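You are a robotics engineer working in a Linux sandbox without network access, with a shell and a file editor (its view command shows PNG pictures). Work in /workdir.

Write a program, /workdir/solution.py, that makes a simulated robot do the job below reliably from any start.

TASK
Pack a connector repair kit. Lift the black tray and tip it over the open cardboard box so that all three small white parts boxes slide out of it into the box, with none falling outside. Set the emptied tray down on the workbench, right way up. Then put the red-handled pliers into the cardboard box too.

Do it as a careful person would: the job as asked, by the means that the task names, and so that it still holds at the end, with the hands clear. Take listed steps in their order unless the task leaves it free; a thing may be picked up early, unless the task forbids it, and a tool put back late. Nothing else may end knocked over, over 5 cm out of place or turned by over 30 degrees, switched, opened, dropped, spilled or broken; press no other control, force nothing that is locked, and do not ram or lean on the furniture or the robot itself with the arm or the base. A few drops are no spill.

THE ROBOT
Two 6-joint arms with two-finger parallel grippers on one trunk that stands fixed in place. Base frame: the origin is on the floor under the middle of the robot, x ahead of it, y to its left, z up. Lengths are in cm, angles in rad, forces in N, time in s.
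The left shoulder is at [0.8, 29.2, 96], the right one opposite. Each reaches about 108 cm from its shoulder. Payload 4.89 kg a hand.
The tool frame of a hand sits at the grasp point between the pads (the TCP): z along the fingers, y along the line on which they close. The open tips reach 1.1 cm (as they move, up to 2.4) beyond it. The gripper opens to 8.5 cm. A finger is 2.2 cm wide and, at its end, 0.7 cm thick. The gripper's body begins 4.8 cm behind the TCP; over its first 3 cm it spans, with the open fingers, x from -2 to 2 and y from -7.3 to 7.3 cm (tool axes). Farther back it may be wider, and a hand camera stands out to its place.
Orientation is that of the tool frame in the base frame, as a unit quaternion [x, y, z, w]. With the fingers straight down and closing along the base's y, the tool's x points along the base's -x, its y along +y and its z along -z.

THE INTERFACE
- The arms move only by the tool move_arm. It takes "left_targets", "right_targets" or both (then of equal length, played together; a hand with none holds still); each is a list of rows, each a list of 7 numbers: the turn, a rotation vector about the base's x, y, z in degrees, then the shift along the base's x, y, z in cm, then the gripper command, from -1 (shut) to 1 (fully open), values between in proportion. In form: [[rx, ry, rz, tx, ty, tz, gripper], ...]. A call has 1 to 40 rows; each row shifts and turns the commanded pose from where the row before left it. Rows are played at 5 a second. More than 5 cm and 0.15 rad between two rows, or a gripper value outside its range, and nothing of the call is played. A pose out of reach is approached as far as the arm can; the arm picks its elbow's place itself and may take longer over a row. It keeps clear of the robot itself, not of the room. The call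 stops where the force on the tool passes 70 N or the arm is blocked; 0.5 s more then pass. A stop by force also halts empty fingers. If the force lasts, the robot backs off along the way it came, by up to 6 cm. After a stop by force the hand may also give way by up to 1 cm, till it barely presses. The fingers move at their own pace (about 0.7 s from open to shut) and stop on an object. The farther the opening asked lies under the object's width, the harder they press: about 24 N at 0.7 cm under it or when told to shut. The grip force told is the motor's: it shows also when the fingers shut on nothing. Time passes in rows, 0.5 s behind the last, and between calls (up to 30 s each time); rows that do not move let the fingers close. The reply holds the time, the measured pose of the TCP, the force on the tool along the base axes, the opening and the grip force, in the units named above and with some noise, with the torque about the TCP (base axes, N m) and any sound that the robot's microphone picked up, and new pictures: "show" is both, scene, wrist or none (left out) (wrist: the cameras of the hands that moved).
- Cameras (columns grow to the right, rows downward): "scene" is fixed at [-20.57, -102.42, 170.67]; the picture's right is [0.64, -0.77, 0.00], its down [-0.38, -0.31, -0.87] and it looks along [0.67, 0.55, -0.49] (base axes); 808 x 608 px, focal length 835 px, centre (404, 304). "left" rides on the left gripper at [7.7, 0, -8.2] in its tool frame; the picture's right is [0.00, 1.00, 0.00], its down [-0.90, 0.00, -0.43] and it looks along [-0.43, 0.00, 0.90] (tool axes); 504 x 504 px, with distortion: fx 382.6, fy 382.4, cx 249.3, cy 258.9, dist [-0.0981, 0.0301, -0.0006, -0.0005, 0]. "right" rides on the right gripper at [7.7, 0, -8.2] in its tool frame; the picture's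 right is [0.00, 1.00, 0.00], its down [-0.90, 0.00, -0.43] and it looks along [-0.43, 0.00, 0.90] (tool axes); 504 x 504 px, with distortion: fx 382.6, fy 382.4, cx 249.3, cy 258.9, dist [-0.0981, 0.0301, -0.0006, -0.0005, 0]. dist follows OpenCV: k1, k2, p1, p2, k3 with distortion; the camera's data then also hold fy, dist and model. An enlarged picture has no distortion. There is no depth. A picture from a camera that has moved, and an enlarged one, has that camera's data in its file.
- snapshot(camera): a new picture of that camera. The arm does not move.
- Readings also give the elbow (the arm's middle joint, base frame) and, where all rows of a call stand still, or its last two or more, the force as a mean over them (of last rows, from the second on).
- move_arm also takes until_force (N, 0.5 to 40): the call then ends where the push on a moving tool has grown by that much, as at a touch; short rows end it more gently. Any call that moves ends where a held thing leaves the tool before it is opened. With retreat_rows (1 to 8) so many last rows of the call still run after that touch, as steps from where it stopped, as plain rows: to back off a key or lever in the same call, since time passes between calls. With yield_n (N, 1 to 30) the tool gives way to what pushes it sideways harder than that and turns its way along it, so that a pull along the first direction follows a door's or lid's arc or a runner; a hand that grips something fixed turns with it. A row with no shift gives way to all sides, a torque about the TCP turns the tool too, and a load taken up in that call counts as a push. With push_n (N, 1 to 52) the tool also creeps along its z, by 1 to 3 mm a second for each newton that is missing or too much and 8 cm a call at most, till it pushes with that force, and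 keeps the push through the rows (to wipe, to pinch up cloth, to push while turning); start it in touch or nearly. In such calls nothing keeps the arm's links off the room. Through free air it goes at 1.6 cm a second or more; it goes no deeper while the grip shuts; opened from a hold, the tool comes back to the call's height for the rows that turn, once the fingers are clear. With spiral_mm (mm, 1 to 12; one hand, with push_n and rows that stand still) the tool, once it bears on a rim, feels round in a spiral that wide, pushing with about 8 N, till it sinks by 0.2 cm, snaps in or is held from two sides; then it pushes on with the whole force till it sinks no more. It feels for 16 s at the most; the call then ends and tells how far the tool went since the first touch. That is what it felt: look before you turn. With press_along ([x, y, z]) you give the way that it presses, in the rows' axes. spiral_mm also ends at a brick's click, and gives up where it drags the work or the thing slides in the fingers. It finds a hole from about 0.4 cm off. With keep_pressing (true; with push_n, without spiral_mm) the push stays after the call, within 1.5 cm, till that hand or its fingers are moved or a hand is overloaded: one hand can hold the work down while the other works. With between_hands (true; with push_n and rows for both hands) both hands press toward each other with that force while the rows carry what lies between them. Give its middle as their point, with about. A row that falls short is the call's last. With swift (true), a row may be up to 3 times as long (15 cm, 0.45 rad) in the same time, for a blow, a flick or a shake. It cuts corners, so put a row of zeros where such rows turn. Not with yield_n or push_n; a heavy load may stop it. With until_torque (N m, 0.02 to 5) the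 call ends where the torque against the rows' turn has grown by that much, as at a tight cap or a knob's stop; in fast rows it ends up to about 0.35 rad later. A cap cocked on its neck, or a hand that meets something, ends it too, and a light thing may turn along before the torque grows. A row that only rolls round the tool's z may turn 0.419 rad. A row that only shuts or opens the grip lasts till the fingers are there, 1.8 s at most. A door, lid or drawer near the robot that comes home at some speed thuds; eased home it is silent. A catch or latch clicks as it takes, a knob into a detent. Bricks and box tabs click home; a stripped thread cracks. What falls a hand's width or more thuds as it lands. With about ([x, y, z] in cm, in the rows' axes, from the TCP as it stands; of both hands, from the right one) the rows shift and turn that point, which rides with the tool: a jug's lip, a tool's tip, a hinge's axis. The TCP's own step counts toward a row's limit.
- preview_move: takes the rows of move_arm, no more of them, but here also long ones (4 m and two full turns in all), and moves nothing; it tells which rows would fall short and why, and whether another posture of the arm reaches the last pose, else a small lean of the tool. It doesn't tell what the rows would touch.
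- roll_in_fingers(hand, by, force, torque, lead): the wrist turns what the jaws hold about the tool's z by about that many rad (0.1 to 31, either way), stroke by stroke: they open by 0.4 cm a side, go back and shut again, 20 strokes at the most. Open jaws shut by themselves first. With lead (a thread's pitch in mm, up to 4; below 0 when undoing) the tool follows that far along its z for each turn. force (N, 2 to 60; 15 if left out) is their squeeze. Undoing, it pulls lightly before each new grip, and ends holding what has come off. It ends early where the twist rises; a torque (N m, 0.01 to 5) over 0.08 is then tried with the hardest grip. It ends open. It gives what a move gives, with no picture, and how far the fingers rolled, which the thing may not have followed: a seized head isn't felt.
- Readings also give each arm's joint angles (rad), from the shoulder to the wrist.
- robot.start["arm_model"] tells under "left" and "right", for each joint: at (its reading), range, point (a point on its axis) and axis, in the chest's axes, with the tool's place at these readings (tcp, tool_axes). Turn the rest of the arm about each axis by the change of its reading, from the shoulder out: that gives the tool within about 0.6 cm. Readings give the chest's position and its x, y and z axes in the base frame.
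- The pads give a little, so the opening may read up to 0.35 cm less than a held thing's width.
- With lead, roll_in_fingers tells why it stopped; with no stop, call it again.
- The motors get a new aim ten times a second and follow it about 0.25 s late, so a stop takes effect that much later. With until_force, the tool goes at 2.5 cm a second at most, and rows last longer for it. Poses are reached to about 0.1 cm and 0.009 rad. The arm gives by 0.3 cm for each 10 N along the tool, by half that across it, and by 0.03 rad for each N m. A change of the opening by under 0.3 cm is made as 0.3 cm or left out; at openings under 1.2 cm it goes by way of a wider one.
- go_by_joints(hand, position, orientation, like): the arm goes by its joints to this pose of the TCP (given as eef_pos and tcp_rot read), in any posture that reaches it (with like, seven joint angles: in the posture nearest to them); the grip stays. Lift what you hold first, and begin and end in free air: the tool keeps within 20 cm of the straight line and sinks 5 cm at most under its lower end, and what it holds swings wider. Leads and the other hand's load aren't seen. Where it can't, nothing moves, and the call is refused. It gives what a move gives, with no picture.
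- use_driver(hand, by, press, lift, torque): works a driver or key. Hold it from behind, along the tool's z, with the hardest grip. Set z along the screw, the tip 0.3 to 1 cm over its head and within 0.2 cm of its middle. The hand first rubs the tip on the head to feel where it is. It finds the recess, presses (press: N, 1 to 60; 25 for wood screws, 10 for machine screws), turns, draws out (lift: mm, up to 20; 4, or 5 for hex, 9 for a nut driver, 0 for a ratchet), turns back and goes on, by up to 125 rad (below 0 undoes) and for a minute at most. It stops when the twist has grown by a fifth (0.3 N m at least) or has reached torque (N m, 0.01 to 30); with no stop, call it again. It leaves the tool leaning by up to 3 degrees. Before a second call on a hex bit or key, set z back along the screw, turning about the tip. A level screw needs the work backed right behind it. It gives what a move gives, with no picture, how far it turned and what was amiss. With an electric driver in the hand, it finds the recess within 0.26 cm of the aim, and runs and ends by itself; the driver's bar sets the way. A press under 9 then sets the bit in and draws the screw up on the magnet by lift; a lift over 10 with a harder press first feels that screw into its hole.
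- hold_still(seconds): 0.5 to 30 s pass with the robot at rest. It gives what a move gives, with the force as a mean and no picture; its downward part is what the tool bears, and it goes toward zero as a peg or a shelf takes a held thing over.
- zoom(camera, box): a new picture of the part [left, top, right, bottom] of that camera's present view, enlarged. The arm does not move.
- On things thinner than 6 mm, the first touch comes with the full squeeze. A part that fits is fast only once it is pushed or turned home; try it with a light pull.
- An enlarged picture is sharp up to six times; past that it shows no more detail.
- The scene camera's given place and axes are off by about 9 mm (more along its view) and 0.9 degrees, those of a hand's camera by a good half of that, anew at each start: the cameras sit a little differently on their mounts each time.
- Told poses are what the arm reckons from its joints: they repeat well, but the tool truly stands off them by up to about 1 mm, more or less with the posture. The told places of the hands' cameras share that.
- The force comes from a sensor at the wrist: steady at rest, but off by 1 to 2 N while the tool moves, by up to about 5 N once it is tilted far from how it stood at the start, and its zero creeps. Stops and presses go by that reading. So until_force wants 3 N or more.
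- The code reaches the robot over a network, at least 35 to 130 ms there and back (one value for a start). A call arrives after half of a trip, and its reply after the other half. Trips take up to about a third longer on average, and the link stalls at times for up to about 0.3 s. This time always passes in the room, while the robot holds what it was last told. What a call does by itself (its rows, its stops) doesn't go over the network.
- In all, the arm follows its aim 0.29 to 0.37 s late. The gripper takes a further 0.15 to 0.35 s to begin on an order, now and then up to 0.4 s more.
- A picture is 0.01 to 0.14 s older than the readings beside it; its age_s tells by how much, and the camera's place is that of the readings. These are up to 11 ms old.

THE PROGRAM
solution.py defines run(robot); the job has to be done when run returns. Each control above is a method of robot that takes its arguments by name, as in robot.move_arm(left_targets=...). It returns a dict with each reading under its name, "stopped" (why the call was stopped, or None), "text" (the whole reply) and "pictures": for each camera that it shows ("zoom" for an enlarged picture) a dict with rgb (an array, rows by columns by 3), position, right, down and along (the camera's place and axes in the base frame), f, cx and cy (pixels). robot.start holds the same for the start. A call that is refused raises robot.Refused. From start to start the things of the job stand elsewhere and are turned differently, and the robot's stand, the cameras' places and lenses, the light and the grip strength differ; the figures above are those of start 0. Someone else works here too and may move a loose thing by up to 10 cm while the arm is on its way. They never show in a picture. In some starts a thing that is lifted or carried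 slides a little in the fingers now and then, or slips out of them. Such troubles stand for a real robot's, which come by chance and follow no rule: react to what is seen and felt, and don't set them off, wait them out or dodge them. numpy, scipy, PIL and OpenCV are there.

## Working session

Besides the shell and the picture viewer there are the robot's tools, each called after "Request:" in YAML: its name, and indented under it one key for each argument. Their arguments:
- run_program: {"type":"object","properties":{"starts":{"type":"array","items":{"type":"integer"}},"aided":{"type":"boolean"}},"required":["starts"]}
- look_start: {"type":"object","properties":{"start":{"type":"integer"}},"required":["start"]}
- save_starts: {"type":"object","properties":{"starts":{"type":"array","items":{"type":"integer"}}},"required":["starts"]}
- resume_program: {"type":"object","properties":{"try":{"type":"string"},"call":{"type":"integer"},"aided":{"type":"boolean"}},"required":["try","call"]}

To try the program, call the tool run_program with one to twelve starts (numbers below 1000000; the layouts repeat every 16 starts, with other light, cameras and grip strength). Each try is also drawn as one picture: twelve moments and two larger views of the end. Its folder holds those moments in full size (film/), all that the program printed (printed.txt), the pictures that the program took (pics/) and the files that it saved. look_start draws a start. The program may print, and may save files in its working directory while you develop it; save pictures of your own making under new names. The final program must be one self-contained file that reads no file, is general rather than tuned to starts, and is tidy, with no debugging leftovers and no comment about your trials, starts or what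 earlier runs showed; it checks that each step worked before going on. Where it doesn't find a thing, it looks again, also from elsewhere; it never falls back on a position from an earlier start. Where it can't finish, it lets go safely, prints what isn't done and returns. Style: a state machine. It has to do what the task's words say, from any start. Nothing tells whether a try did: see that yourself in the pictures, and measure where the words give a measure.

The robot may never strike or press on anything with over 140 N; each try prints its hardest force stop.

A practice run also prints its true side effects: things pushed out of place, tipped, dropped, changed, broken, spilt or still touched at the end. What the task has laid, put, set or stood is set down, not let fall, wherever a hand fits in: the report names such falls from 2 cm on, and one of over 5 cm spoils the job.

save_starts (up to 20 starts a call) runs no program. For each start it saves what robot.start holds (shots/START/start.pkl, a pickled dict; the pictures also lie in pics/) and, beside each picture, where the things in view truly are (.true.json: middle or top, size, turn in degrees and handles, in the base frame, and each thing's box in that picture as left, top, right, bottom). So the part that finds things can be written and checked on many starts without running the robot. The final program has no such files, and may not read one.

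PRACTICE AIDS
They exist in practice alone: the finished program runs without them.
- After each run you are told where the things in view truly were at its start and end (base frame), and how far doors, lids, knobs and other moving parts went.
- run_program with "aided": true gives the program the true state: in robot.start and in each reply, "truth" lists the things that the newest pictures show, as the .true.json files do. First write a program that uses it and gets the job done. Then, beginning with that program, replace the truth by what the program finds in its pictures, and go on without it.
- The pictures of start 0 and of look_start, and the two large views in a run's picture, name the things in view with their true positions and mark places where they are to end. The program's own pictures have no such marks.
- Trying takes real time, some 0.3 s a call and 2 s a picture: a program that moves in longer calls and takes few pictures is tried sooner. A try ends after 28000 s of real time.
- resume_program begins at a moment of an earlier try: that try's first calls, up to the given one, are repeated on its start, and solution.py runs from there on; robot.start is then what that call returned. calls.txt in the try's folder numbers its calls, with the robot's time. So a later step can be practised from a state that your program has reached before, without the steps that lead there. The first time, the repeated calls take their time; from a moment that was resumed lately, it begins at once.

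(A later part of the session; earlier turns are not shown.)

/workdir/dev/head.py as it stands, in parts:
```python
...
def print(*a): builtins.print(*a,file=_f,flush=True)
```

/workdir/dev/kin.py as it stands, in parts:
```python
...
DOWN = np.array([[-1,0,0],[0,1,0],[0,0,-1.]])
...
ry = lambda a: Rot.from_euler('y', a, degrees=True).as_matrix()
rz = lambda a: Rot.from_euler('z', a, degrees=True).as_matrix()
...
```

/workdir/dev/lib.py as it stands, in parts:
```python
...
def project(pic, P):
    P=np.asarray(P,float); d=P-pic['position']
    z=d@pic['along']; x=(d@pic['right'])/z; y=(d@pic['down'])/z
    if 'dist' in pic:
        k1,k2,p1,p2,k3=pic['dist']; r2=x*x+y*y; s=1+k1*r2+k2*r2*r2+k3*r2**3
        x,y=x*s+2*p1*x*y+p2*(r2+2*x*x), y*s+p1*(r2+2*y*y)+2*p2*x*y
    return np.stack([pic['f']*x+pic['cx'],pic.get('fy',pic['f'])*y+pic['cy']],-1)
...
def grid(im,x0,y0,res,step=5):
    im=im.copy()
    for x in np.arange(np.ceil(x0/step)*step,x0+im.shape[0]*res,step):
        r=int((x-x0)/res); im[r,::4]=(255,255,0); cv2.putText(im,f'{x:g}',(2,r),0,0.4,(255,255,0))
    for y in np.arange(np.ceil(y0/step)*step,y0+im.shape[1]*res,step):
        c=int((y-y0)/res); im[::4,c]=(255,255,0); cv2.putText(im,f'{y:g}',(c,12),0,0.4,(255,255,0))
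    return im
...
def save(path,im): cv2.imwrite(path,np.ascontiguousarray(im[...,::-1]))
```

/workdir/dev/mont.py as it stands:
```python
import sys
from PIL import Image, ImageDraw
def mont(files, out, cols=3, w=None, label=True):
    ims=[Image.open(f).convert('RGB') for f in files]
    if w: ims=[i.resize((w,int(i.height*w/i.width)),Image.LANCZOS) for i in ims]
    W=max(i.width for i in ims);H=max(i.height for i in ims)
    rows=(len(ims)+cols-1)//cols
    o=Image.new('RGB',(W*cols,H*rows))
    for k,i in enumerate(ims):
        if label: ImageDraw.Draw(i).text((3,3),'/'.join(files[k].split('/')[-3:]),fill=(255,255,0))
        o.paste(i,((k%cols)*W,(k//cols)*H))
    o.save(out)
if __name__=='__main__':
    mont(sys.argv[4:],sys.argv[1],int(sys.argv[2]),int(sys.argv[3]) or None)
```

Request:
run_program:
  starts: [16,17,18,19,20,21,22,23,24,25,26,27]
  aided: true

```text
start 16: the program ran to its end; ended at 29 s after 22 calls; force stops 0; side effects: none; picture: runs/005_start16/film.png
truly, at the start (base frame, cm): black tray middle [77.0, 30.0, 76.5], turned -90.0 degrees; open cardboard box middle [78.7, -5.2, 83.0], turned -90.0 degrees; parts box middle [77.0, 36.5, 77.1], turned 0.0 degrees; parts box middle [77.0, 30.0, 77.1], turned 0.0 degrees; parts box middle [77.0, 23.5, 77.1], turned 0.0 degrees; workbench top [77.5, -27.0, 75.0], turned -90.0 degrees; pliers middle [82.4, -56.9, 75.8], turned -135.0 degrees
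truly, at the end (base frame, cm): black tray middle [77.0, 30.0, 76.5], turned -90.0 degrees; open cardboard box middle [78.7, -5.2, 83.0], turned -90.0 degrees; parts box middle [77.0, 36.5, 77.1], turned 0.0 degrees; parts box middle [77.0, 30.0, 77.1], turned 0.0 degrees; parts box middle [77.0, 23.5, 77.1], turned 0.0 degrees; workbench top [77.5, -27.0, 75.0], turned -90.0 degrees; pliers middle [82.4, -56.9, 75.8], turned -135.0 degrees; epoxy syringe middle [96.0, -53.0, 79.4], turned -90.0 degrees; loopback plug middle [95.3, -63.3, 78.0], turned -90.0 degrees; epoxy syringe middle [96.0, -49.4, 79.4], turned -90.0 degrees; loopback plug middle [94.7, -68.0, 78.0], turned -90.0 degrees; epoxy syringe middle [96.0, -45.8, 79.4], turned -90.0 degrees; syringe rack middle [96.0, -44.0, 76.5], turned -90.0 degrees; epoxy syringe middle [96.0, -42.2, 79.4], turned -90.0 degrees; loopback plug middle [94.7, -72.7, 78.0], turned -90.0 degrees; plug stand middle [95.0, -75.0, 75.9], turned -90.0 degrees
truly, parts that move: ferrule polisher power switch turns from 0 (shut) to 48 (open) degrees: -0 at the start, -0 to -0 on the way, -0 at the end; ferrule polisher start button slides from 0 (shut) to 3 (open) mm: -0 at the start, -0 to -0 on the way, -0 at the end; temperature controller heat dial turns from 0 (shut) to 240 (open) degrees: 80 at the start, 80 to 80 on the way, 80 at the end; ferrule polisher time dial turns from 0 (shut) to 160 (open) degrees: 0 at the start, 0 to 0 on the way, 0 at the end; polisher platen turns from 0 (shut) to 360 (open) degrees: -0 at the start, -0 to -0 on the way, -0 at the end; water spray bottle trigger turns from 0 (shut) to 20 (open) degrees: -0 at the start, -0 to -0 on the way, -0 at the end

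start 17: the program ran to its end; ended at 29 s after 22 calls; force stops 0; side effects: none; picture: runs/005_start17/film.png
truly, at the start (base frame, cm): black tray middle [82.0, 30.0, 76.5], turned -90.0 degrees; open cardboard box middle [83.7, -5.2, 83.0], turned -90.0 degrees; parts box middle [82.0, 36.5, 77.1], turned 0.0 degrees; parts box middle [82.0, 30.0, 77.1], turned 0.0 degrees; parts box middle [82.0, 23.5, 77.1], turned 0.0 degrees; workbench top [82.5, -27.0, 75.0], turned -90.0 degrees; pliers middle [81.9, -31.7, 75.8], turned 74.0 degrees
truly, at the end (base frame, cm): black tray middle [82.0, 30.0, 76.5], turned -90.0 degrees; open cardboard box middle [83.7, -5.2, 83.0], turned -90.0 degrees; parts box middle [82.0, 36.5, 77.1], turned 0.0 degrees; parts box middle [82.0, 30.0, 77.1], turned 0.0 degrees; parts box middle [82.0, 23.5, 77.1], turned 0.0 degrees; workbench top [82.5, -27.0, 75.0], turned -90.0 degrees; pliers middle [81.9, -31.7, 75.8], turned 74.0 degrees; epoxy syringe middle [101.0, -35.0, 79.4], turned -90.0 degrees; epoxy syringe middle [101.0, -38.6, 79.4], turned -90.0 degrees; epoxy syringe middle [101.0, -42.2, 79.4], turned -90.0 degrees; sponge middle [100.5, -18.8, 76.6]; syringe rack middle [101.0, -44.0, 76.5], turned -90.0 degrees; water spray bottle middle [108.5, -25.5, 86.2], turned -90.0 degrees; polishing jig middle [103.5, -7.5, 76.8], turned -90.0 degrees; ultrasonic bath start button middle [114.6, -24.2, 78.7], slid to -0.0 (shut 0.0, open 0.3); empty curing fixture middle [102.5, 38.4, 77.3], turned -90.0 degrees
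truly, parts that move: ferrule polisher power switch turns from 0 (shut) to 48 (open) degrees: -0 at the start, -0 to -0 on the way, -0 at the end; ferrule polisher start button slides from 0 (shut) to 3 (open) mm: -0 at the start, -0 to -0 on the way, -0 at the end; temperature controller heat dial turns from 0 (shut) to 240 (open) degrees: 80 at the start, 80 to 80 on the way, 80 at the end; temperature controller heater switch turns from 0 (shut) to 48 (open) degrees: -0 at the start, -0 to -0 on the way, -0 at the end; temperature controller power switch turns from 0 (shut) to 48 (open) degrees: -0 at the start, -0 to -0 on the way, -0 at the end; ferrule polisher time dial turns from 0 (shut) to 160 (open) degrees: 0 at the start, 0 to 0 on the way, 0 at the end; water spray bottle trigger turns from 0 (shut) to 20 (open) degrees: -0 at the start, -0 to -0 on the way, -0 at the end; epoxy centrifuge power switch turns from 0 (shut) to 48 (open) degrees: -0 at the start, -0 to -0 on the way, -0 at the end

start 18: the program ran to its end; ended at 31 s after 22 calls; force stops 0; side effects: none; picture: runs/005_start18/film.png
truly, at the start (base frame, cm): black tray middle [77.0, 25.0, 76.5], turned -90.0 degrees; open cardboard box middle [78.7, -10.2, 83.0], turned -90.0 degrees; parts box middle [77.0, 31.5, 77.1], turned 0.0 degrees; parts box middle [77.0, 25.0, 77.1], turned 0.0 degrees; parts box middle [77.0, 18.5, 77.1], turned 0.0 degrees; workbench top [77.5, -32.0, 75.0], turned -90.0 degrees; pliers middle [81.4, -54.5, 75.8], turned 65.0 degrees
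truly, at the end (base frame, cm): black tray middle [77.0, 25.0, 76.5], turned -90.0 degrees; open cardboard box middle [78.7, -10.2, 83.0], turned -90.0 degrees; parts box middle [77.0, 31.5, 77.1], turned 0.0 degrees; parts box middle [77.0, 25.0, 77.1], turned 0.0 degrees; parts box middle [77.0, 18.5, 77.1], turned 0.0 degrees; workbench top [77.5, -32.0, 75.0], turned -90.0 degrees; pliers middle [81.4, -54.5, 75.8], turned 65.0 degrees; epoxy syringe middle [96.0, -54.4, 79.4], turned -90.0 degrees; epoxy syringe middle [96.0, -58.0, 79.4], turned -90.0 degrees; epoxy syringe middle [96.0, -50.8, 79.4], turned -90.0 degrees; syringe rack middle [96.0, -49.0, 76.5], turned -90.0 degrees; epoxy syringe middle [96.0, -47.2, 79.4], turned -90.0 degrees; epoxy syringe middle [96.0, -43.6, 79.4], turned -90.0 degrees; loopback plug middle [95.3, -68.2, 78.0], turned -90.0 degrees; epoxy syringe middle [96.0, -40.0, 79.4], turned -90.0 degrees; loopback plug middle [94.7, -73.0, 78.0], turned -90.0 degrees
truly, parts that move: ferrule polisher power switch turns from 0 (shut) to 48 (open) degrees: -0 at the start, -0 to -0 on the way, -0 at the end; ferrule polisher start button slides from 0 (shut) to 3 (open) mm: -0 at the start, -0 to -0 on the way, -0 at the end; temperature controller heat dial turns from 0 (shut) to 240 (open) degrees: 80 at the start, 80 to 80 on the way, 80 at the end; ferrule polisher time dial turns from 0 (shut) to 160 (open) degrees: 0 at the start, 0 to 0 on the way, 0 at the end; polisher platen turns from 0 (shut) to 360 (open) degrees: -0 at the start, -0 to -0 on the way, -0 at the end; water spray bottle trigger turns from 0 (shut) to 20 (open) degrees: -0 at the start, -0 to -0 on the way, -0 at the end

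start 19: the program ran to its end; ended at 30 s after 22 calls; force stops 0; side effects: none; picture: runs/005_start19/film.png
truly, at the start (base frame, cm): black tray middle [77.0, 30.0, 76.5], turned -90.0 degrees; open cardboard box middle [78.7, -5.2, 83.0], turned -90.0 degrees; parts box middle [77.0, 36.5, 77.1], turned 0.0 degrees; parts box middle [77.0, 30.0, 77.1], turned 0.0 degrees; parts box middle [77.0, 23.5, 77.1], turned 0.0 degrees; workbench top [77.5, -27.0, 75.0], turned -90.0 degrees; pliers middle [68.0, -52.0, 75.8], turned 114.0 degrees
truly, at the end (base frame, cm): black tray middle [77.0, 30.0, 76.5], turned -90.0 degrees; open cardboard box middle [78.7, -5.2, 83.0], turned -90.0 degrees; parts box middle [77.0, 36.5, 77.1], turned 0.0 degrees; parts box middle [77.0, 30.0, 77.1], turned 0.0 degrees; parts box middle [77.0, 23.5, 77.1], turned 0.0 degrees; workbench top [77.5, -27.0, 75.0], turned -90.0 degrees; pliers middle [68.0, -52.0, 75.8], turned 114.0 degrees; epoxy syringe middle [96.0, -45.8, 79.4], turned -90.0 degrees; syringe rack middle [96.0, -44.0, 76.5], turned -90.0 degrees; epoxy syringe middle [96.0, -42.2, 79.4], turned -90.0 degrees; epoxy syringe middle [96.0, -38.6, 79.4], turned -90.0 degrees; epoxy syringe middle [96.0, -35.0, 79.4], turned -90.0 degrees; empty curing fixture middle [97.5, 38.4, 77.3], turned -90.0 degrees; lapping pad middle [98.0, 22.5, 75.2], turned -90.0 degrees; lapping pad middle [98.0, 8.0, 75.2], turned -70.0 degrees; sponge middle [95.5, -18.8, 76.6]
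truly, parts that move: ferrule polisher power switch turns from 0 (shut) to 48 (open) degrees: -0 at the start, -0 to -0 on the way, -0 at the end; ferrule polisher start button slides from 0 (shut) to 3 (open) mm: -0 at the start, -0 to -0 on the way, -0 at the end; ferrule polisher time dial turns from 0 (shut) to 160 (open) degrees: 0 at the start, 0 to 0 on the way, 0 at the end; polisher platen turns from 0 (shut) to 360 (open) degrees: -0 at the start, -0 to -0 on the way, -0 at the end; water spray bottle trigger turns from 0 (shut) to 20 (open) degrees: -0 at the start, -0 to -0 on the way, -0 at the end; top drawer slides from 0 (shut) to 315 (open) mm: 0 at the start, 0 to 0 on the way, 0 at the end

start 20: the program ran to its end; ended at 32 s after 22 calls; force stops 0; side effects: none; picture: runs/005_start20/film.png
truly, at the start (base frame, cm): black tray middle [72.0, 30.0, 76.5], turned -90.0 degrees; open cardboard box middle [73.7, -5.2, 83.0], turned -90.0 degrees; parts box middle [72.0, 36.5, 77.1], turned 0.0 degrees; parts box middle [72.0, 30.0, 77.1], turned 0.0 degrees; parts box middle [72.0, 23.5, 77.1], turned 0.0 degrees; workbench top [72.5, -27.0, 75.0], turned -90.0 degrees; pliers middle [77.2, -33.8, 75.8], turned -60.0 degrees
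truly, at the end (base frame, cm): black tray middle [72.0, 30.0, 76.5], turned -90.0 degrees; open cardboard box middle [73.7, -5.2, 83.0], turned -90.0 degrees; parts box middle [72.0, 36.5, 77.1], turned 0.0 degrees; parts box middle [72.0, 30.0, 77.1], turned 0.0 degrees; parts box middle [72.0, 23.5, 77.1], turned 0.0 degrees; workbench top [72.5, -27.0, 75.0], turned -90.0 degrees; pliers middle [77.2, -33.8, 75.8], turned -60.0 degrees; epoxy syringe middle [91.0, -35.0, 79.4], turned -90.0 degrees; epoxy syringe middle [91.0, -38.6, 79.4], turned -90.0 degrees; epoxy syringe middle [91.0, -42.2, 79.4], turned -90.0 degrees; syringe rack middle [91.0, -44.0, 76.5], turned -90.0 degrees; epoxy syringe middle [91.0, -45.8, 79.4], turned -90.0 degrees; sponge middle [90.5, -18.8, 76.6]; epoxy syringe middle [91.0, -49.4, 79.4], turned -90.0 degrees; water spray bottle middle [98.5, -25.5, 86.2], turned -90.0 degrees; epoxy syringe middle [91.0, -53.0, 79.4], turned -90.0 degrees
truly, parts that move: ferrule polisher power switch turns from 0 (shut) to 48 (open) degrees: -0 at the start, -0 to -0 on the way, -0 at the end; ferrule polisher start button slides from 0 (shut) to 3 (open) mm: -0 at the start, -0 to -0 on the way, -0 at the end; ferrule polisher time dial turns from 0 (shut) to 160 (open) degrees: 0 at the start, 0 to 0 on the way, 0 at the end; polisher platen turns from 0 (shut) to 360 (open) degrees: -0 at the start, -0 to -0 on the way, -0 at the end; water spray bottle trigger turns from 0 (shut) to 20 (open) degrees: -0 at the start, -0 to -0 on the way, -0 at the end

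start 21: the program ran to its end; ended at 28 s after 22 calls; force stops 0; side effects: none; picture: runs/005_start21/film.png
truly, at the start (base frame, cm): black tray middle [77.0, 25.0, 76.5], turned -90.0 degrees; open cardboard box middle [78.7, -10.2, 83.0], turned -90.0 degrees; parts box middle [77.0, 31.5, 77.1], turned 0.0 degrees; parts box middle [77.0, 25.0, 77.1], turned 0.0 degrees; parts box middle [77.0, 18.5, 77.1], turned 0.0 degrees; workbench top [77.5, -32.0, 75.0], turned -90.0 degrees; pliers middle [85.8, -32.9, 75.8], turned 171.0 degrees
truly, at the end (base frame, cm): black tray middle [77.0, 25.0, 76.5], turned -90.0 degrees; open cardboard box middle [78.7, -10.2, 83.0], turned -90.0 degrees; parts box middle [77.0, 31.5, 77.1], turned 0.0 degrees; parts box middle [77.0, 25.0, 77.1], turned 0.0 degrees; parts box middle [77.0, 18.5, 77.1], turned 0.0 degrees; workbench top [77.5, -32.0, 75.0], turned -90.0 degrees; pliers middle [85.8, -32.9, 75.8], turned 171.0 degrees; epoxy syringe middle [96.0, -40.0, 79.4], turned -90.0 degrees; sponge middle [95.5, -23.8, 76.6]; epoxy syringe middle [96.0, -43.6, 79.4], turned -90.0 degrees; epoxy syringe middle [96.0, -47.2, 79.4], turned -90.0 degrees; water spray bottle middle [103.5, -30.5, 86.2], turned -90.0 degrees; syringe rack middle [96.0, -49.0, 76.5], turned -90.0 degrees; ultrasonic bath start button middle [109.6, -29.2, 78.7], slid to -0.0 (shut 0.0, open 0.3); polishing jig middle [98.5, -12.5, 76.8], turned -90.0 degrees; ultrasonic bath power switch middle [108.9, -15.8, 77.7], turned to -0.0 degrees (shut 0.0, open 48.0)
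truly, parts that move: ferrule polisher power switch turns from 0 (shut) to 48 (open) degrees: -0 at the start, -0 to -0 on the way, -0 at the end; ferrule polisher start button slides from 0 (shut) to 3 (open) mm: -0 at the start, -0 to -0 on the way, -0 at the end; temperature controller heat dial turns from 0 (shut) to 240 (open) degrees: 80 at the start, 80 to 80 on the way, 80 at the end; temperature controller heater switch turns from 0 (shut) to 48 (open) degrees: -0 at the start, -0 to -0 on the way, -0 at the end; temperature controller power switch turns from 0 (shut) to 48 (open) degrees: -0 at the start, -0 to -0 on the way, -0 at the end; ferrule polisher time dial turns from 0 (shut) to 160 (open) degrees: 0 at the start, 0 to 0 on the way, 0 at the end; water spray bottle trigger turns from 0 (shut) to 20 (open) degrees: -0 at the start, -0 to -0 on the way, -0 at the end; ultrasonic bath start button slides from 0 (shut) to 3 (open) mm: -0 at the start, -0 to -0 on the way, -0 at the end

start 22: the program ran to its end; ended at 31 s after 22 calls; force stops 0; side effects: none; picture: runs/005_start22/film.png
truly, at the start (base frame, cm): black tray middle [72.0, 35.0, 76.5], turned -90.0 degrees; open cardboard box middle [73.7, -0.2, 83.0], turned -90.0 degrees; parts box middle [72.0, 41.5, 77.1], turned 0.0 degrees; parts box middle [72.0, 35.0, 77.1], turned 0.0 degrees; parts box middle [72.0, 28.5, 77.1], turned 0.0 degrees; workbench top [72.5, -22.0, 75.0], turned -90.0 degrees; pliers middle [72.6, -38.7, 75.8], turned -74.0 degrees
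truly, at the end (base frame, cm): black tray middle [72.0, 35.0, 76.5], turned -90.0 degrees; open cardboard box middle [73.7, -0.2, 83.0], turned -90.0 degrees; parts box middle [72.0, 41.5, 77.1], turned 0.0 degrees; parts box middle [72.0, 35.0, 77.1], turned 0.0 degrees; parts box middle [72.0, 28.5, 77.1], turned 0.0 degrees; pliers middle [72.6, -38.7, 75.8], turned -74.0 degrees; epoxy syringe middle [91.0, -37.2, 79.4], turned -90.0 degrees; epoxy syringe middle [91.0, -40.8, 79.4], turned -90.0 degrees; syringe rack middle [91.0, -39.0, 76.5], turned -90.0 degrees; epoxy syringe middle [91.0, -44.4, 79.4], turned -90.0 degrees; epoxy syringe middle [91.0, -48.0, 79.4], turned -90.0 degrees; loopback plug middle [90.3, -58.3, 78.0], turned -90.0 degrees; loopback plug middle [89.7, -63.0, 78.0], turned -90.0 degrees; sponge middle [90.5, -13.8, 76.6]; water spray bottle middle [98.5, -20.5, 86.2], turned -90.0 degrees; loopback plug middle [89.7, -67.7, 78.0], turned -90.0 degrees
truly, parts that move: ferrule polisher power switch turns from 0 (shut) to 48 (open) degrees: -0 at the start, -0 to -0 on the way, -0 at the end; ferrule polisher start button slides from 0 (shut) to 3 (open) mm: -0 at the start, -0 to -0 on the way, -0 at the end; ferrule polisher time dial turns from 0 (shut) to 160 (open) degrees: 0 at the start, 0 to 0 on the way, 0 at the end; water spray bottle trigger turns from 0 (shut) to 20 (open) degrees: -0 at the start, -0 to -0 on the way, -0 at the end

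start 23: the program ran to its end; ended at 30 s after 22 calls; force stops 0; side effects: none; picture: runs/005_start23/film.png
truly, at the start (base frame, cm): black tray middle [72.0, 30.0, 76.5], turned -90.0 degrees; open cardboard box middle [73.7, -5.2, 83.0], turned -90.0 degrees; parts box middle [72.0, 36.5, 77.1], turned 0.0 degrees; parts box middle [72.0, 30.0, 77.1], turned 0.0 degrees; parts box middle [72.0, 23.5, 77.1], turned 0.0 degrees; workbench top [72.5, -27.0, 75.0], turned -90.0 degrees; pliers middle [77.4, -34.2, 75.8], turned -177.0 degrees
truly, at the end (base frame, cm): black tray middle [72.0, 30.0, 76.5], turned -90.0 degrees; open cardboard box middle [73.7, -5.2, 83.0], turned -90.0 degrees; parts box middle [72.0, 36.5, 77.1], turned 0.0 degrees; parts box middle [72.0, 30.0, 77.1], turned 0.0 degrees; parts box middle [72.0, 23.5, 77.1], turned 0.0 degrees; workbench top [72.5, -27.0, 75.0], turned -90.0 degrees; pliers middle [77.4, -34.2, 75.8], turned -177.0 degrees; epoxy syringe middle [91.0, -35.0, 79.4], turned -90.0 degrees; epoxy syringe middle [91.0, -38.6, 79.4], turned -90.0 degrees; epoxy syringe middle [91.0, -42.2, 79.4], turned -90.0 degrees; syringe rack middle [91.0, -44.0, 76.5], turned -90.0 degrees; epoxy syringe middle [91.0, -45.8, 79.4], turned -90.0 degrees; epoxy syringe middle [91.0, -49.4, 79.4], turned -90.0 degrees; sponge middle [90.5, -18.8, 76.6]; water spray bottle middle [98.5, -25.5, 86.2], turned -90.0 degrees; water spray bottle trigger middle [98.5, -22.5, 93.0], turned to -0.0 degrees (shut 0.0, open 20.0)
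truly, parts that move: ferrule polisher power switch turns from 0 (shut) to 48 (open) degrees: -0 at the start, -0 to -0 on the way, -0 at the end; ferrule polisher start button slides from 0 (shut) to 3 (open) mm: -0 at the start, -0 to -0 on the way, -0 at the end; temperature controller heat dial turns from 0 (shut) to 240 (open) degrees: 80 at the start, 80 to 80 on the way, 80 at the end; ferrule polisher time dial turns from 0 (shut) to 160 (open) degrees: 0 at the start, 0 to 0 on the way, 0 at the end; polisher platen turns from 0 (shut) to 360 (open) degrees: -0 at the start, -0 to -0 on the way, -0 at the end; water spray bottle trigger turns from 0 (shut) to 20 (open) degrees: -0 at the start, -0 to -0 on the way, -0 at the end

start 24: the program ran to its end; ended at 29 s after 22 calls; force stops 0; side effects: none; picture: runs/005_start24/film.png
truly, at the start (base frame, cm): black tray middle [77.0, 30.0, 76.5], turned -90.0 degrees; open cardboard box middle [78.7, -5.2, 83.0], turned -90.0 degrees; parts box middle [77.0, 36.5, 77.1], turned 0.0 degrees; parts box middle [77.0, 30.0, 77.1], turned 0.0 degrees; parts box middle [77.0, 23.5, 77.1], turned 0.0 degrees; workbench top [77.5, -27.0, 75.0], turned -90.0 degrees; pliers middle [80.6, -49.1, 75.8], turned 159.0 degrees
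truly, at the end (base frame, cm): black tray middle [77.0, 30.0, 76.5], turned -90.0 degrees; open cardboard box middle [78.7, -5.2, 83.0], turned -90.0 degrees; parts box middle [77.0, 36.5, 77.1], turned 0.0 degrees; parts box middle [77.0, 30.0, 77.1], turned 0.0 degrees; parts box middle [77.0, 23.5, 77.1], turned 0.0 degrees; workbench top [77.5, -27.0, 75.0], turned -90.0 degrees; pliers middle [80.6, -49.1, 75.8], turned 159.0 degrees; epoxy syringe middle [96.0, -49.4, 79.4], turned -90.0 degrees; epoxy syringe middle [96.0, -45.8, 79.4], turned -90.0 degrees; epoxy syringe middle [96.0, -53.0, 79.4], turned -90.0 degrees; epoxy syringe middle [96.0, -42.2, 79.4], turned -90.0 degrees; syringe rack middle [96.0, -44.0, 76.5], turned -90.0 degrees; epoxy syringe middle [96.0, -38.6, 79.4], turned -90.0 degrees; loopback plug middle [95.3, -63.2, 78.0], turned -90.0 degrees; epoxy syringe middle [96.0, -35.0, 79.4], turned -90.0 degrees; loopback plug middle [94.7, -68.0, 78.0], turned -90.0 degrees
truly, parts that move: ferrule polisher power switch turns from 0 (shut) to 48 (open) degrees: -0 at the start, -0 to -0 on the way, -0 at the end; ferrule polisher start button slides from 0 (shut) to 3 (open) mm: -0 at the start, -0 to -0 on the way, -0 at the end; ferrule polisher time dial turns from 0 (shut) to 160 (open) degrees: 0 at the start, 0 to 0 on the way, 0 at the end; water spray bottle trigger turns from 0 (shut) to 20 (open) degrees: -0 at the start, -0 to -0 on the way, -0 at the end

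start 25: the program ran to its end; ended at 30 s after 22 calls; force stops 0; side effects: none; picture: runs/005_start25/film.png
truly, at the start (base frame, cm): black tray middle [77.0, 30.0, 76.5], turned -90.0 degrees; open cardboard box middle [78.7, -5.2, 83.0], turned -90.0 degrees; parts box middle [77.0, 36.5, 77.1], turned 0.0 degrees; parts box middle [77.0, 30.0, 77.1], turned 0.0 degrees; parts box middle [77.0, 23.5, 77.1], turned 0.0 degrees; workbench top [77.5, -27.0, 75.0], turned -90.0 degrees; pliers middle [79.7, -45.6, 75.8], turned -111.0 degrees
truly, at the end (base frame, cm): black tray middle [77.0, 30.0, 76.5], turned -90.0 degrees; open cardboard box middle [78.7, -5.2, 83.0], turned -90.0 degrees; parts box middle [77.0, 36.5, 77.1], turned 0.0 degrees; parts box middle [77.0, 30.0, 77.1], turned 0.0 degrees; parts box middle [77.0, 23.5, 77.1], turned 0.0 degrees; pliers middle [79.7, -45.6, 75.8], turned -111.0 degrees; epoxy syringe middle [96.0, -45.8, 79.4], turned -90.0 degrees; epoxy syringe middle [96.0, -42.2, 79.4], turned -90.0 degrees; epoxy syringe middle [96.0, -49.4, 79.4], turned -90.0 degrees; syringe rack middle [96.0, -44.0, 76.5], turned -90.0 degrees; epoxy syringe middle [96.0, -38.6, 79.4], turned -90.0 degrees; epoxy syringe middle [96.0, -53.0, 79.4], turned -90.0 degrees; epoxy syringe middle [96.0, -35.0, 79.4], turned -90.0 degrees; loopback plug middle [95.3, -63.3, 78.0], turned -90.0 degrees; loopback plug middle [94.7, -68.0, 78.0], turned -90.0 degrees; epoxy centrifuge power switch middle [107.9, -37.2, 78.0], turned to -0.0 degrees (shut 0.0, open 48.0)
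truly, parts that move: ferrule polisher power switch turns from 0 (shut) to 48 (open) degrees: -0 at the start, -0 to -0 on the way, -0 at the end; ferrule polisher start button slides from 0 (shut) to 3 (open) mm: -0 at the start, -0 to -0 on the way, -0 at the end; ferrule polisher time dial turns from 0 (shut) to 160 (open) degrees: 0 at the start, 0 to 0 on the way, 0 at the end; polisher platen turns from 0 (shut) to 360 (open) degrees: -0 at the start, -0 to -0 on the way, -0 at the end; water spray bottle trigger turns from 0 (shut) to 20 (open) degrees: -0 at the start, -0 to -0 on the way, -0 at the end; epoxy centrifuge power switch turns from 0 (shut) to 48 (open) degrees: -0 at the start, -0 to -0 on the way, -0 at the end

start 26: the program ran to its end; ended at 30 s after 22 calls; force stops 0; side effects: none; picture: runs/005_start26/film.png
truly, at the start (base frame, cm): black tray middle [72.0, 30.0, 76.5], turned -90.0 degrees; open cardboard box middle [73.7, -5.2, 83.0], turned -90.0 degrees; parts box middle [72.0, 36.5, 77.1], turned 0.0 degrees; parts box middle [72.0, 30.0, 77.1], turned 0.0 degrees; parts box middle [72.0, 23.5, 77.1], turned 0.0 degrees; workbench top [72.5, -27.0, 75.0], turned -90.0 degrees; pliers middle [72.7, -30.9, 75.8], turned -4.0 degrees
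truly, at the end (base frame, cm): black tray middle [72.0, 30.0, 76.5], turned -90.0 degrees; open cardboard box middle [73.7, -5.2, 83.0], turned -90.0 degrees; parts box middle [72.0, 36.5, 77.1], turned 0.0 degrees; parts box middle [72.0, 30.0, 77.1], turned 0.0 degrees; parts box middle [72.0, 23.5, 77.1], turned 0.0 degrees; workbench top [72.5, -27.0, 75.0], turned -90.0 degrees; pliers middle [72.7, -30.9, 75.8], turned -4.0 degrees; epoxy syringe middle [91.0, -35.0, 79.4], turned -90.0 degrees; epoxy syringe middle [91.0, -38.6, 79.4], turned -90.0 degrees; sponge middle [90.5, -18.8, 76.6]; syringe rack middle [91.0, -44.0, 76.5], turned -90.0 degrees; water spray bottle middle [98.5, -25.5, 86.2], turned -90.0 degrees; polishing jig middle [93.5, -7.5, 76.8], turned -90.0 degrees; ultrasonic bath start button middle [104.6, -24.2, 78.7], slid to -0.0 (shut 0.0, open 0.3); empty curing fixture middle [92.5, 38.4, 77.3], turned -90.0 degrees; lapping pad middle [93.0, 22.5, 75.2], turned -90.0 degrees
truly, parts that move: ferrule polisher power switch turns from 0 (shut) to 48 (open) degrees: -0 at the start, -0 to -0 on the way, -0 at the end; ferrule polisher start button slides from 0 (shut) to 3 (open) mm: -0 at the start, -0 to -0 on the way, -0 at the end; temperature controller heat dial turns from 0 (shut) to 240 (open) degrees: 80 at the start, 80 to 80 on the way, 80 at the end; temperature controller heater switch turns from 0 (shut) to 48 (open) degrees: -0 at the start, -0 to -0 on the way, -0 at the end; temperature controller power switch turns from 0 (shut) to 48 (open) degrees: -0 at the start, -0 to -0 on the way, -0 at the end; ferrule polisher time dial turns from 0 (shut) to 160 (open) degrees: 0 at the start, 0 to 0 on the way, 0 at the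 end; water spray bottle trigger turns from 0 (shut) to 20 (open) degrees: -0 at the start, -0 to -0 on the way, -0 at the end; ultrasonic bath start button slides from 0 (shut) to 3 (open) mm: -0 at the start, -0 to -0 on the way, -0 at the end

start 27: the program ran to its end; ended at 32 s after 22 calls; force stops 0; side effects: none; picture: runs/005_start27/film.png
truly, at the start (base frame, cm): black tray middle [82.0, 25.0, 76.5], turned -90.0 degrees; open cardboard box middle [83.7, -10.2, 83.0], turned -90.0 degrees; parts box middle [82.0, 31.5, 77.1], turned 0.0 degrees; parts box middle [82.0, 25.0, 77.1], turned 0.0 degrees; parts box middle [82.0, 18.5, 77.1], turned 0.0 degrees; workbench top [82.5, -32.0, 75.0], turned -90.0 degrees; pliers middle [75.5, -33.4, 75.8], turned -28.0 degrees
truly, at the end (base frame, cm): black tray middle [82.0, 25.0, 76.5], turned -90.0 degrees; open cardboard box middle [83.7, -10.2, 83.0], turned -90.0 degrees; parts box middle [82.0, 31.5, 77.1], turned 0.0 degrees; parts box middle [82.0, 25.0, 77.1], turned 0.0 degrees; parts box middle [82.0, 18.5, 77.1], turned 0.0 degrees; workbench top [82.5, -32.0, 75.0], turned -90.0 degrees; pliers middle [75.5, -33.4, 75.8], turned -28.0 degrees; epoxy syringe middle [101.0, -40.0, 79.4], turned -90.0 degrees; sponge middle [100.5, -23.8, 76.6]; epoxy syringe middle [101.0, -43.6, 79.4], turned -90.0 degrees; epoxy syringe middle [101.0, -47.2, 79.4], turned -90.0 degrees; syringe rack middle [101.0, -49.0, 76.5], turned -90.0 degrees; epoxy syringe middle [101.0, -50.8, 79.4], turned -90.0 degrees; epoxy syringe middle [101.0, -54.4, 79.4], turned -90.0 degrees; water spray bottle middle [108.5, -30.5, 86.2], turned -90.0 degrees; empty curing fixture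 middle [102.5, 33.4, 77.3], turned -90.0 degrees
truly, parts that move: ferrule polisher power switch turns from 0 (shut) to 48 (open) degrees: -0 at the start, -0 to -0 on the way, -0 at the end; ferrule polisher start button slides from 0 (shut) to 3 (open) mm: -0 at the start, -0 to -0 on the way, -0 at the end; water spray bottle trigger turns from 0 (shut) to 20 (open) degrees: -0 at the start, -0 to -0 on the way, -0 at the end
```

```bash
cd /workdir/dev; cat > data.py <<'EOF'
import glob,pickle
def load():
    out=[]
    for f in sorted(glob.glob('/workdir/runs/005_*/data.pkl')):
        for d in pickle.load(open(f,'rb')): d['start']=int(f.split('start')[1].split('/')[0]); out.append(d)
    return out
EOF
python3 -c "
from lib import *; import data
D=data.load()
rows=[]
for s in [17,20,22,26]:
    rows.append(np.hstack([cv2.resize(d['pic']['rgb'],(200,200),interpolation=cv2.INTER_AREA) for d in D if d['start']==s and d['name']!='pl_mid' and d['name']!='box_side']))
save('/tmp/m.png',np.vstack(rows))
def col(d,P):
    uv=project(d['pic'],np.array(P)).round().astype(int); return np.median(d['pic']['rgb'][uv[1]-2:uv[1]+3,uv[0]-2:uv[0]+3].reshape(-1,3),0).astype(int)
for s in range(16,28):
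    g={d['name']:d for d in D if d['start']==s}
    T=lambda n,k:[t for t in g[n]['truth'] if t['name']==k][0]
    c=np.array(T('tray_hi','black tray')['centre']); b=np.array(T('box','open cardboard box')['centre']); h=np.array(T('pl_hi','pliers')['handles'][0])
    print(s,'bench',col(g['tray_hi'],c+[-9.5,0,-1.5]),'tray',col(g['tray_hi'],c+[-5.5,0,-1]),'floor',col(g['tray_hi'],c+[-22,0,-1]),'box',col(g['box'],b+[0,0,-8]),col(g['box'],b+[11.5,0,0]),'bench',col(g['box'],b+[0,-22,-8]),'red',col(g['pl_hi'],h))
"
```

```text
16 bench [195 201 228] tray [88 88 92] floor [ 96  99 132] box [166 131  96] [96 70 47] bench [202 195 211] red [202 194 210]
17 bench [146 150 175] tray [68 67 73] floor [ 72  75 104] box [133 110  87] [79 61 44] bench [132 133 150] red [160 161 187]
18 bench [144 149 175] tray [63 62 69] floor [ 73  76 106] box [146 118  92] [84 63 45] bench [171 171 193] red [164 163 183]
19 bench [160 163 181] tray [75 74 76] floor [ 76  78 103] box [153 127  93] [85 65 44] bench [176 179 196] red [153 155 167]
20 bench [193 188 213] tray [93 86 89] floor [ 91  90 120] box [163 137 108] [97 75 54] bench [162 164 188] red [189 192 219]
21 bench [154 161 185] tray [71 72 77] floor [ 72  77 103] box [164 139 107] [84 65 44] bench [206 200 203] red [173 175 196]
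22 bench [124 129 156] tray [55 56 63] floor [ 68  71 102] box [151 129 104] [90 72 54] bench [180 189 227] red [169 176 211]
23 bench [204 204 231] tray [96 93 98] floor [ 98 100 133] box [193 168 135] [102  81  58] bench [225 236 255] red [172 177 204]
24 bench [191 192 212] tray [86 83 85] floor [ 87  88 115] box [197 166 127] [107  82  57] bench [237 239 255] red [190 192 209]
25 bench [174 179 198] tray [79 77 78] floor [ 85  88 115] box [171 146 107] [87 67 44] bench [199 204 221] red [173 175 191]
26 bench [157 161 191] tray [69 68 74] floor [ 70  72 102] box [131 128 109] [85 79 63] bench [ 99 119 151] red [127 151 187]
27 bench [189 197 231] tray [ 93  93 101] floor [ 95 100 139] box [155 133 104] [98 78 57] bench [185 192 222] red [182 188 217]
```

View /tmp/m.png

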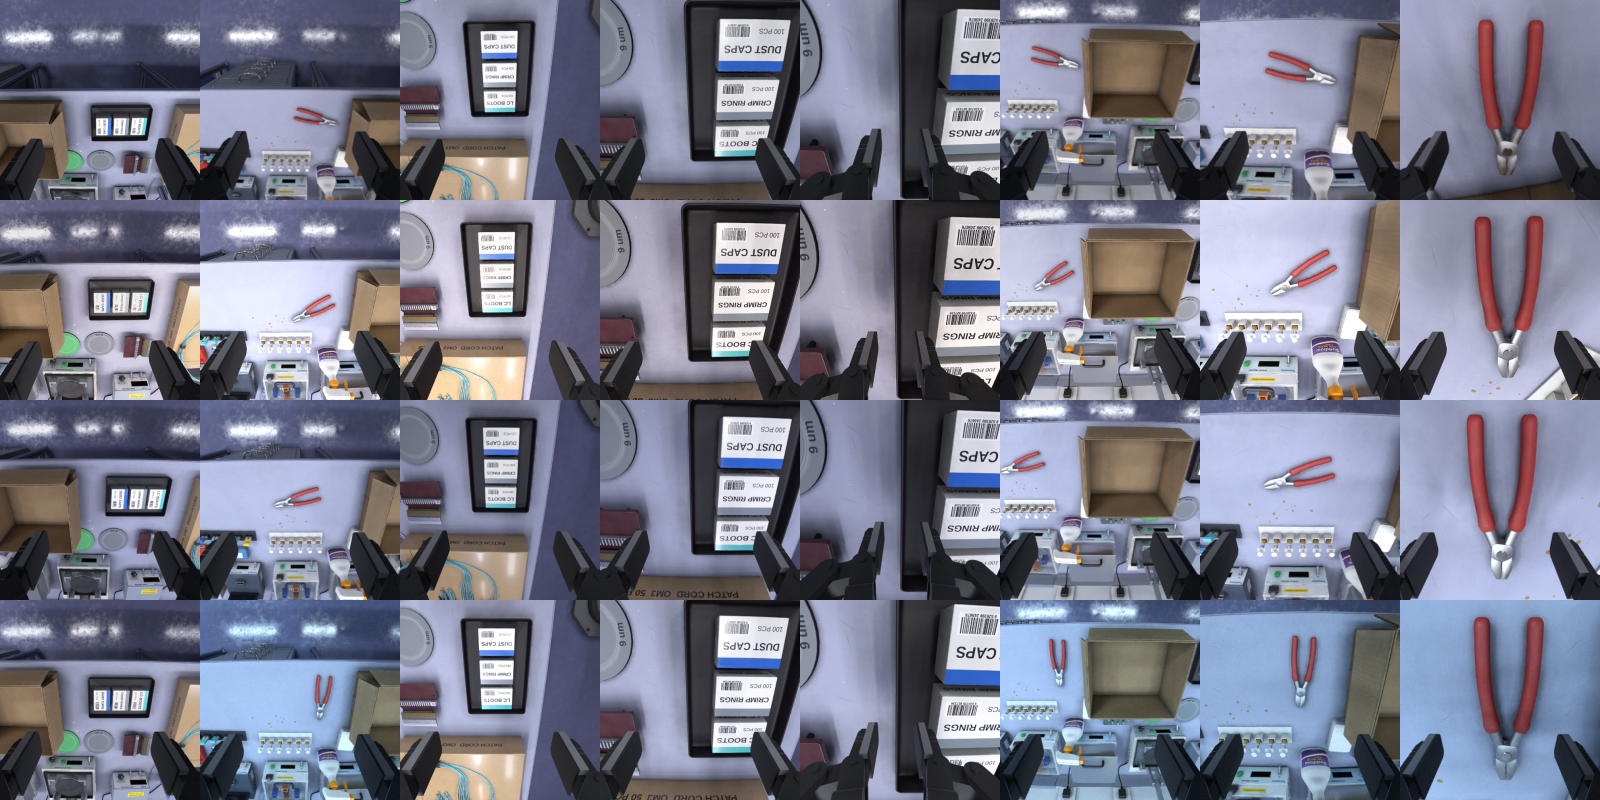

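```bash
cd /workdir/dev
python3 -c "
from lib import *; import data
D=data.load()
def local(d,name,z,hx,hy,res):
    t=[t for t in d['truth'] if t['name']==name][0]; a=np.radians(t['yaw']); c=t['centre']
    U,V=np.meshgrid(np.arange(-hx,hx,res),np.arange(-hy,hy,res))
    P=np.stack([c[0]+U*np.cos(a)-V*np.sin(a),c[1]+U*np.sin(a)+V*np.cos(a),np.full_like(U,z)],-1)
    uv=project(d['pic'],P).astype(np.float32); return cv2.remap(d['pic']['rgb'],uv[...,0],uv[...,1],1).astype(float)
def avg(view,name,z,hx,hy,res,step):
    im=np.mean([local(d,name,z,hx,hy,res) for d in D if d['name']==view],0).astype(np.uint8)
    return grid(im,-hy,-hx,res,step)
a=avg('pl_mid','pliers',76,11,4,0.025,1)
b=avg('tray_hi','black tray',78,13,9,0.05,2)
c=avg('box','open cardboard box',91,18,16,0.05,2)
o=np.zeros((700,1600,3),np.uint8); o[:320,:880]=a; o[330:690,:520]=b; o[:640,880:]=c
save('/tmp/m.png',o)
"
```

```text
(no output)
```

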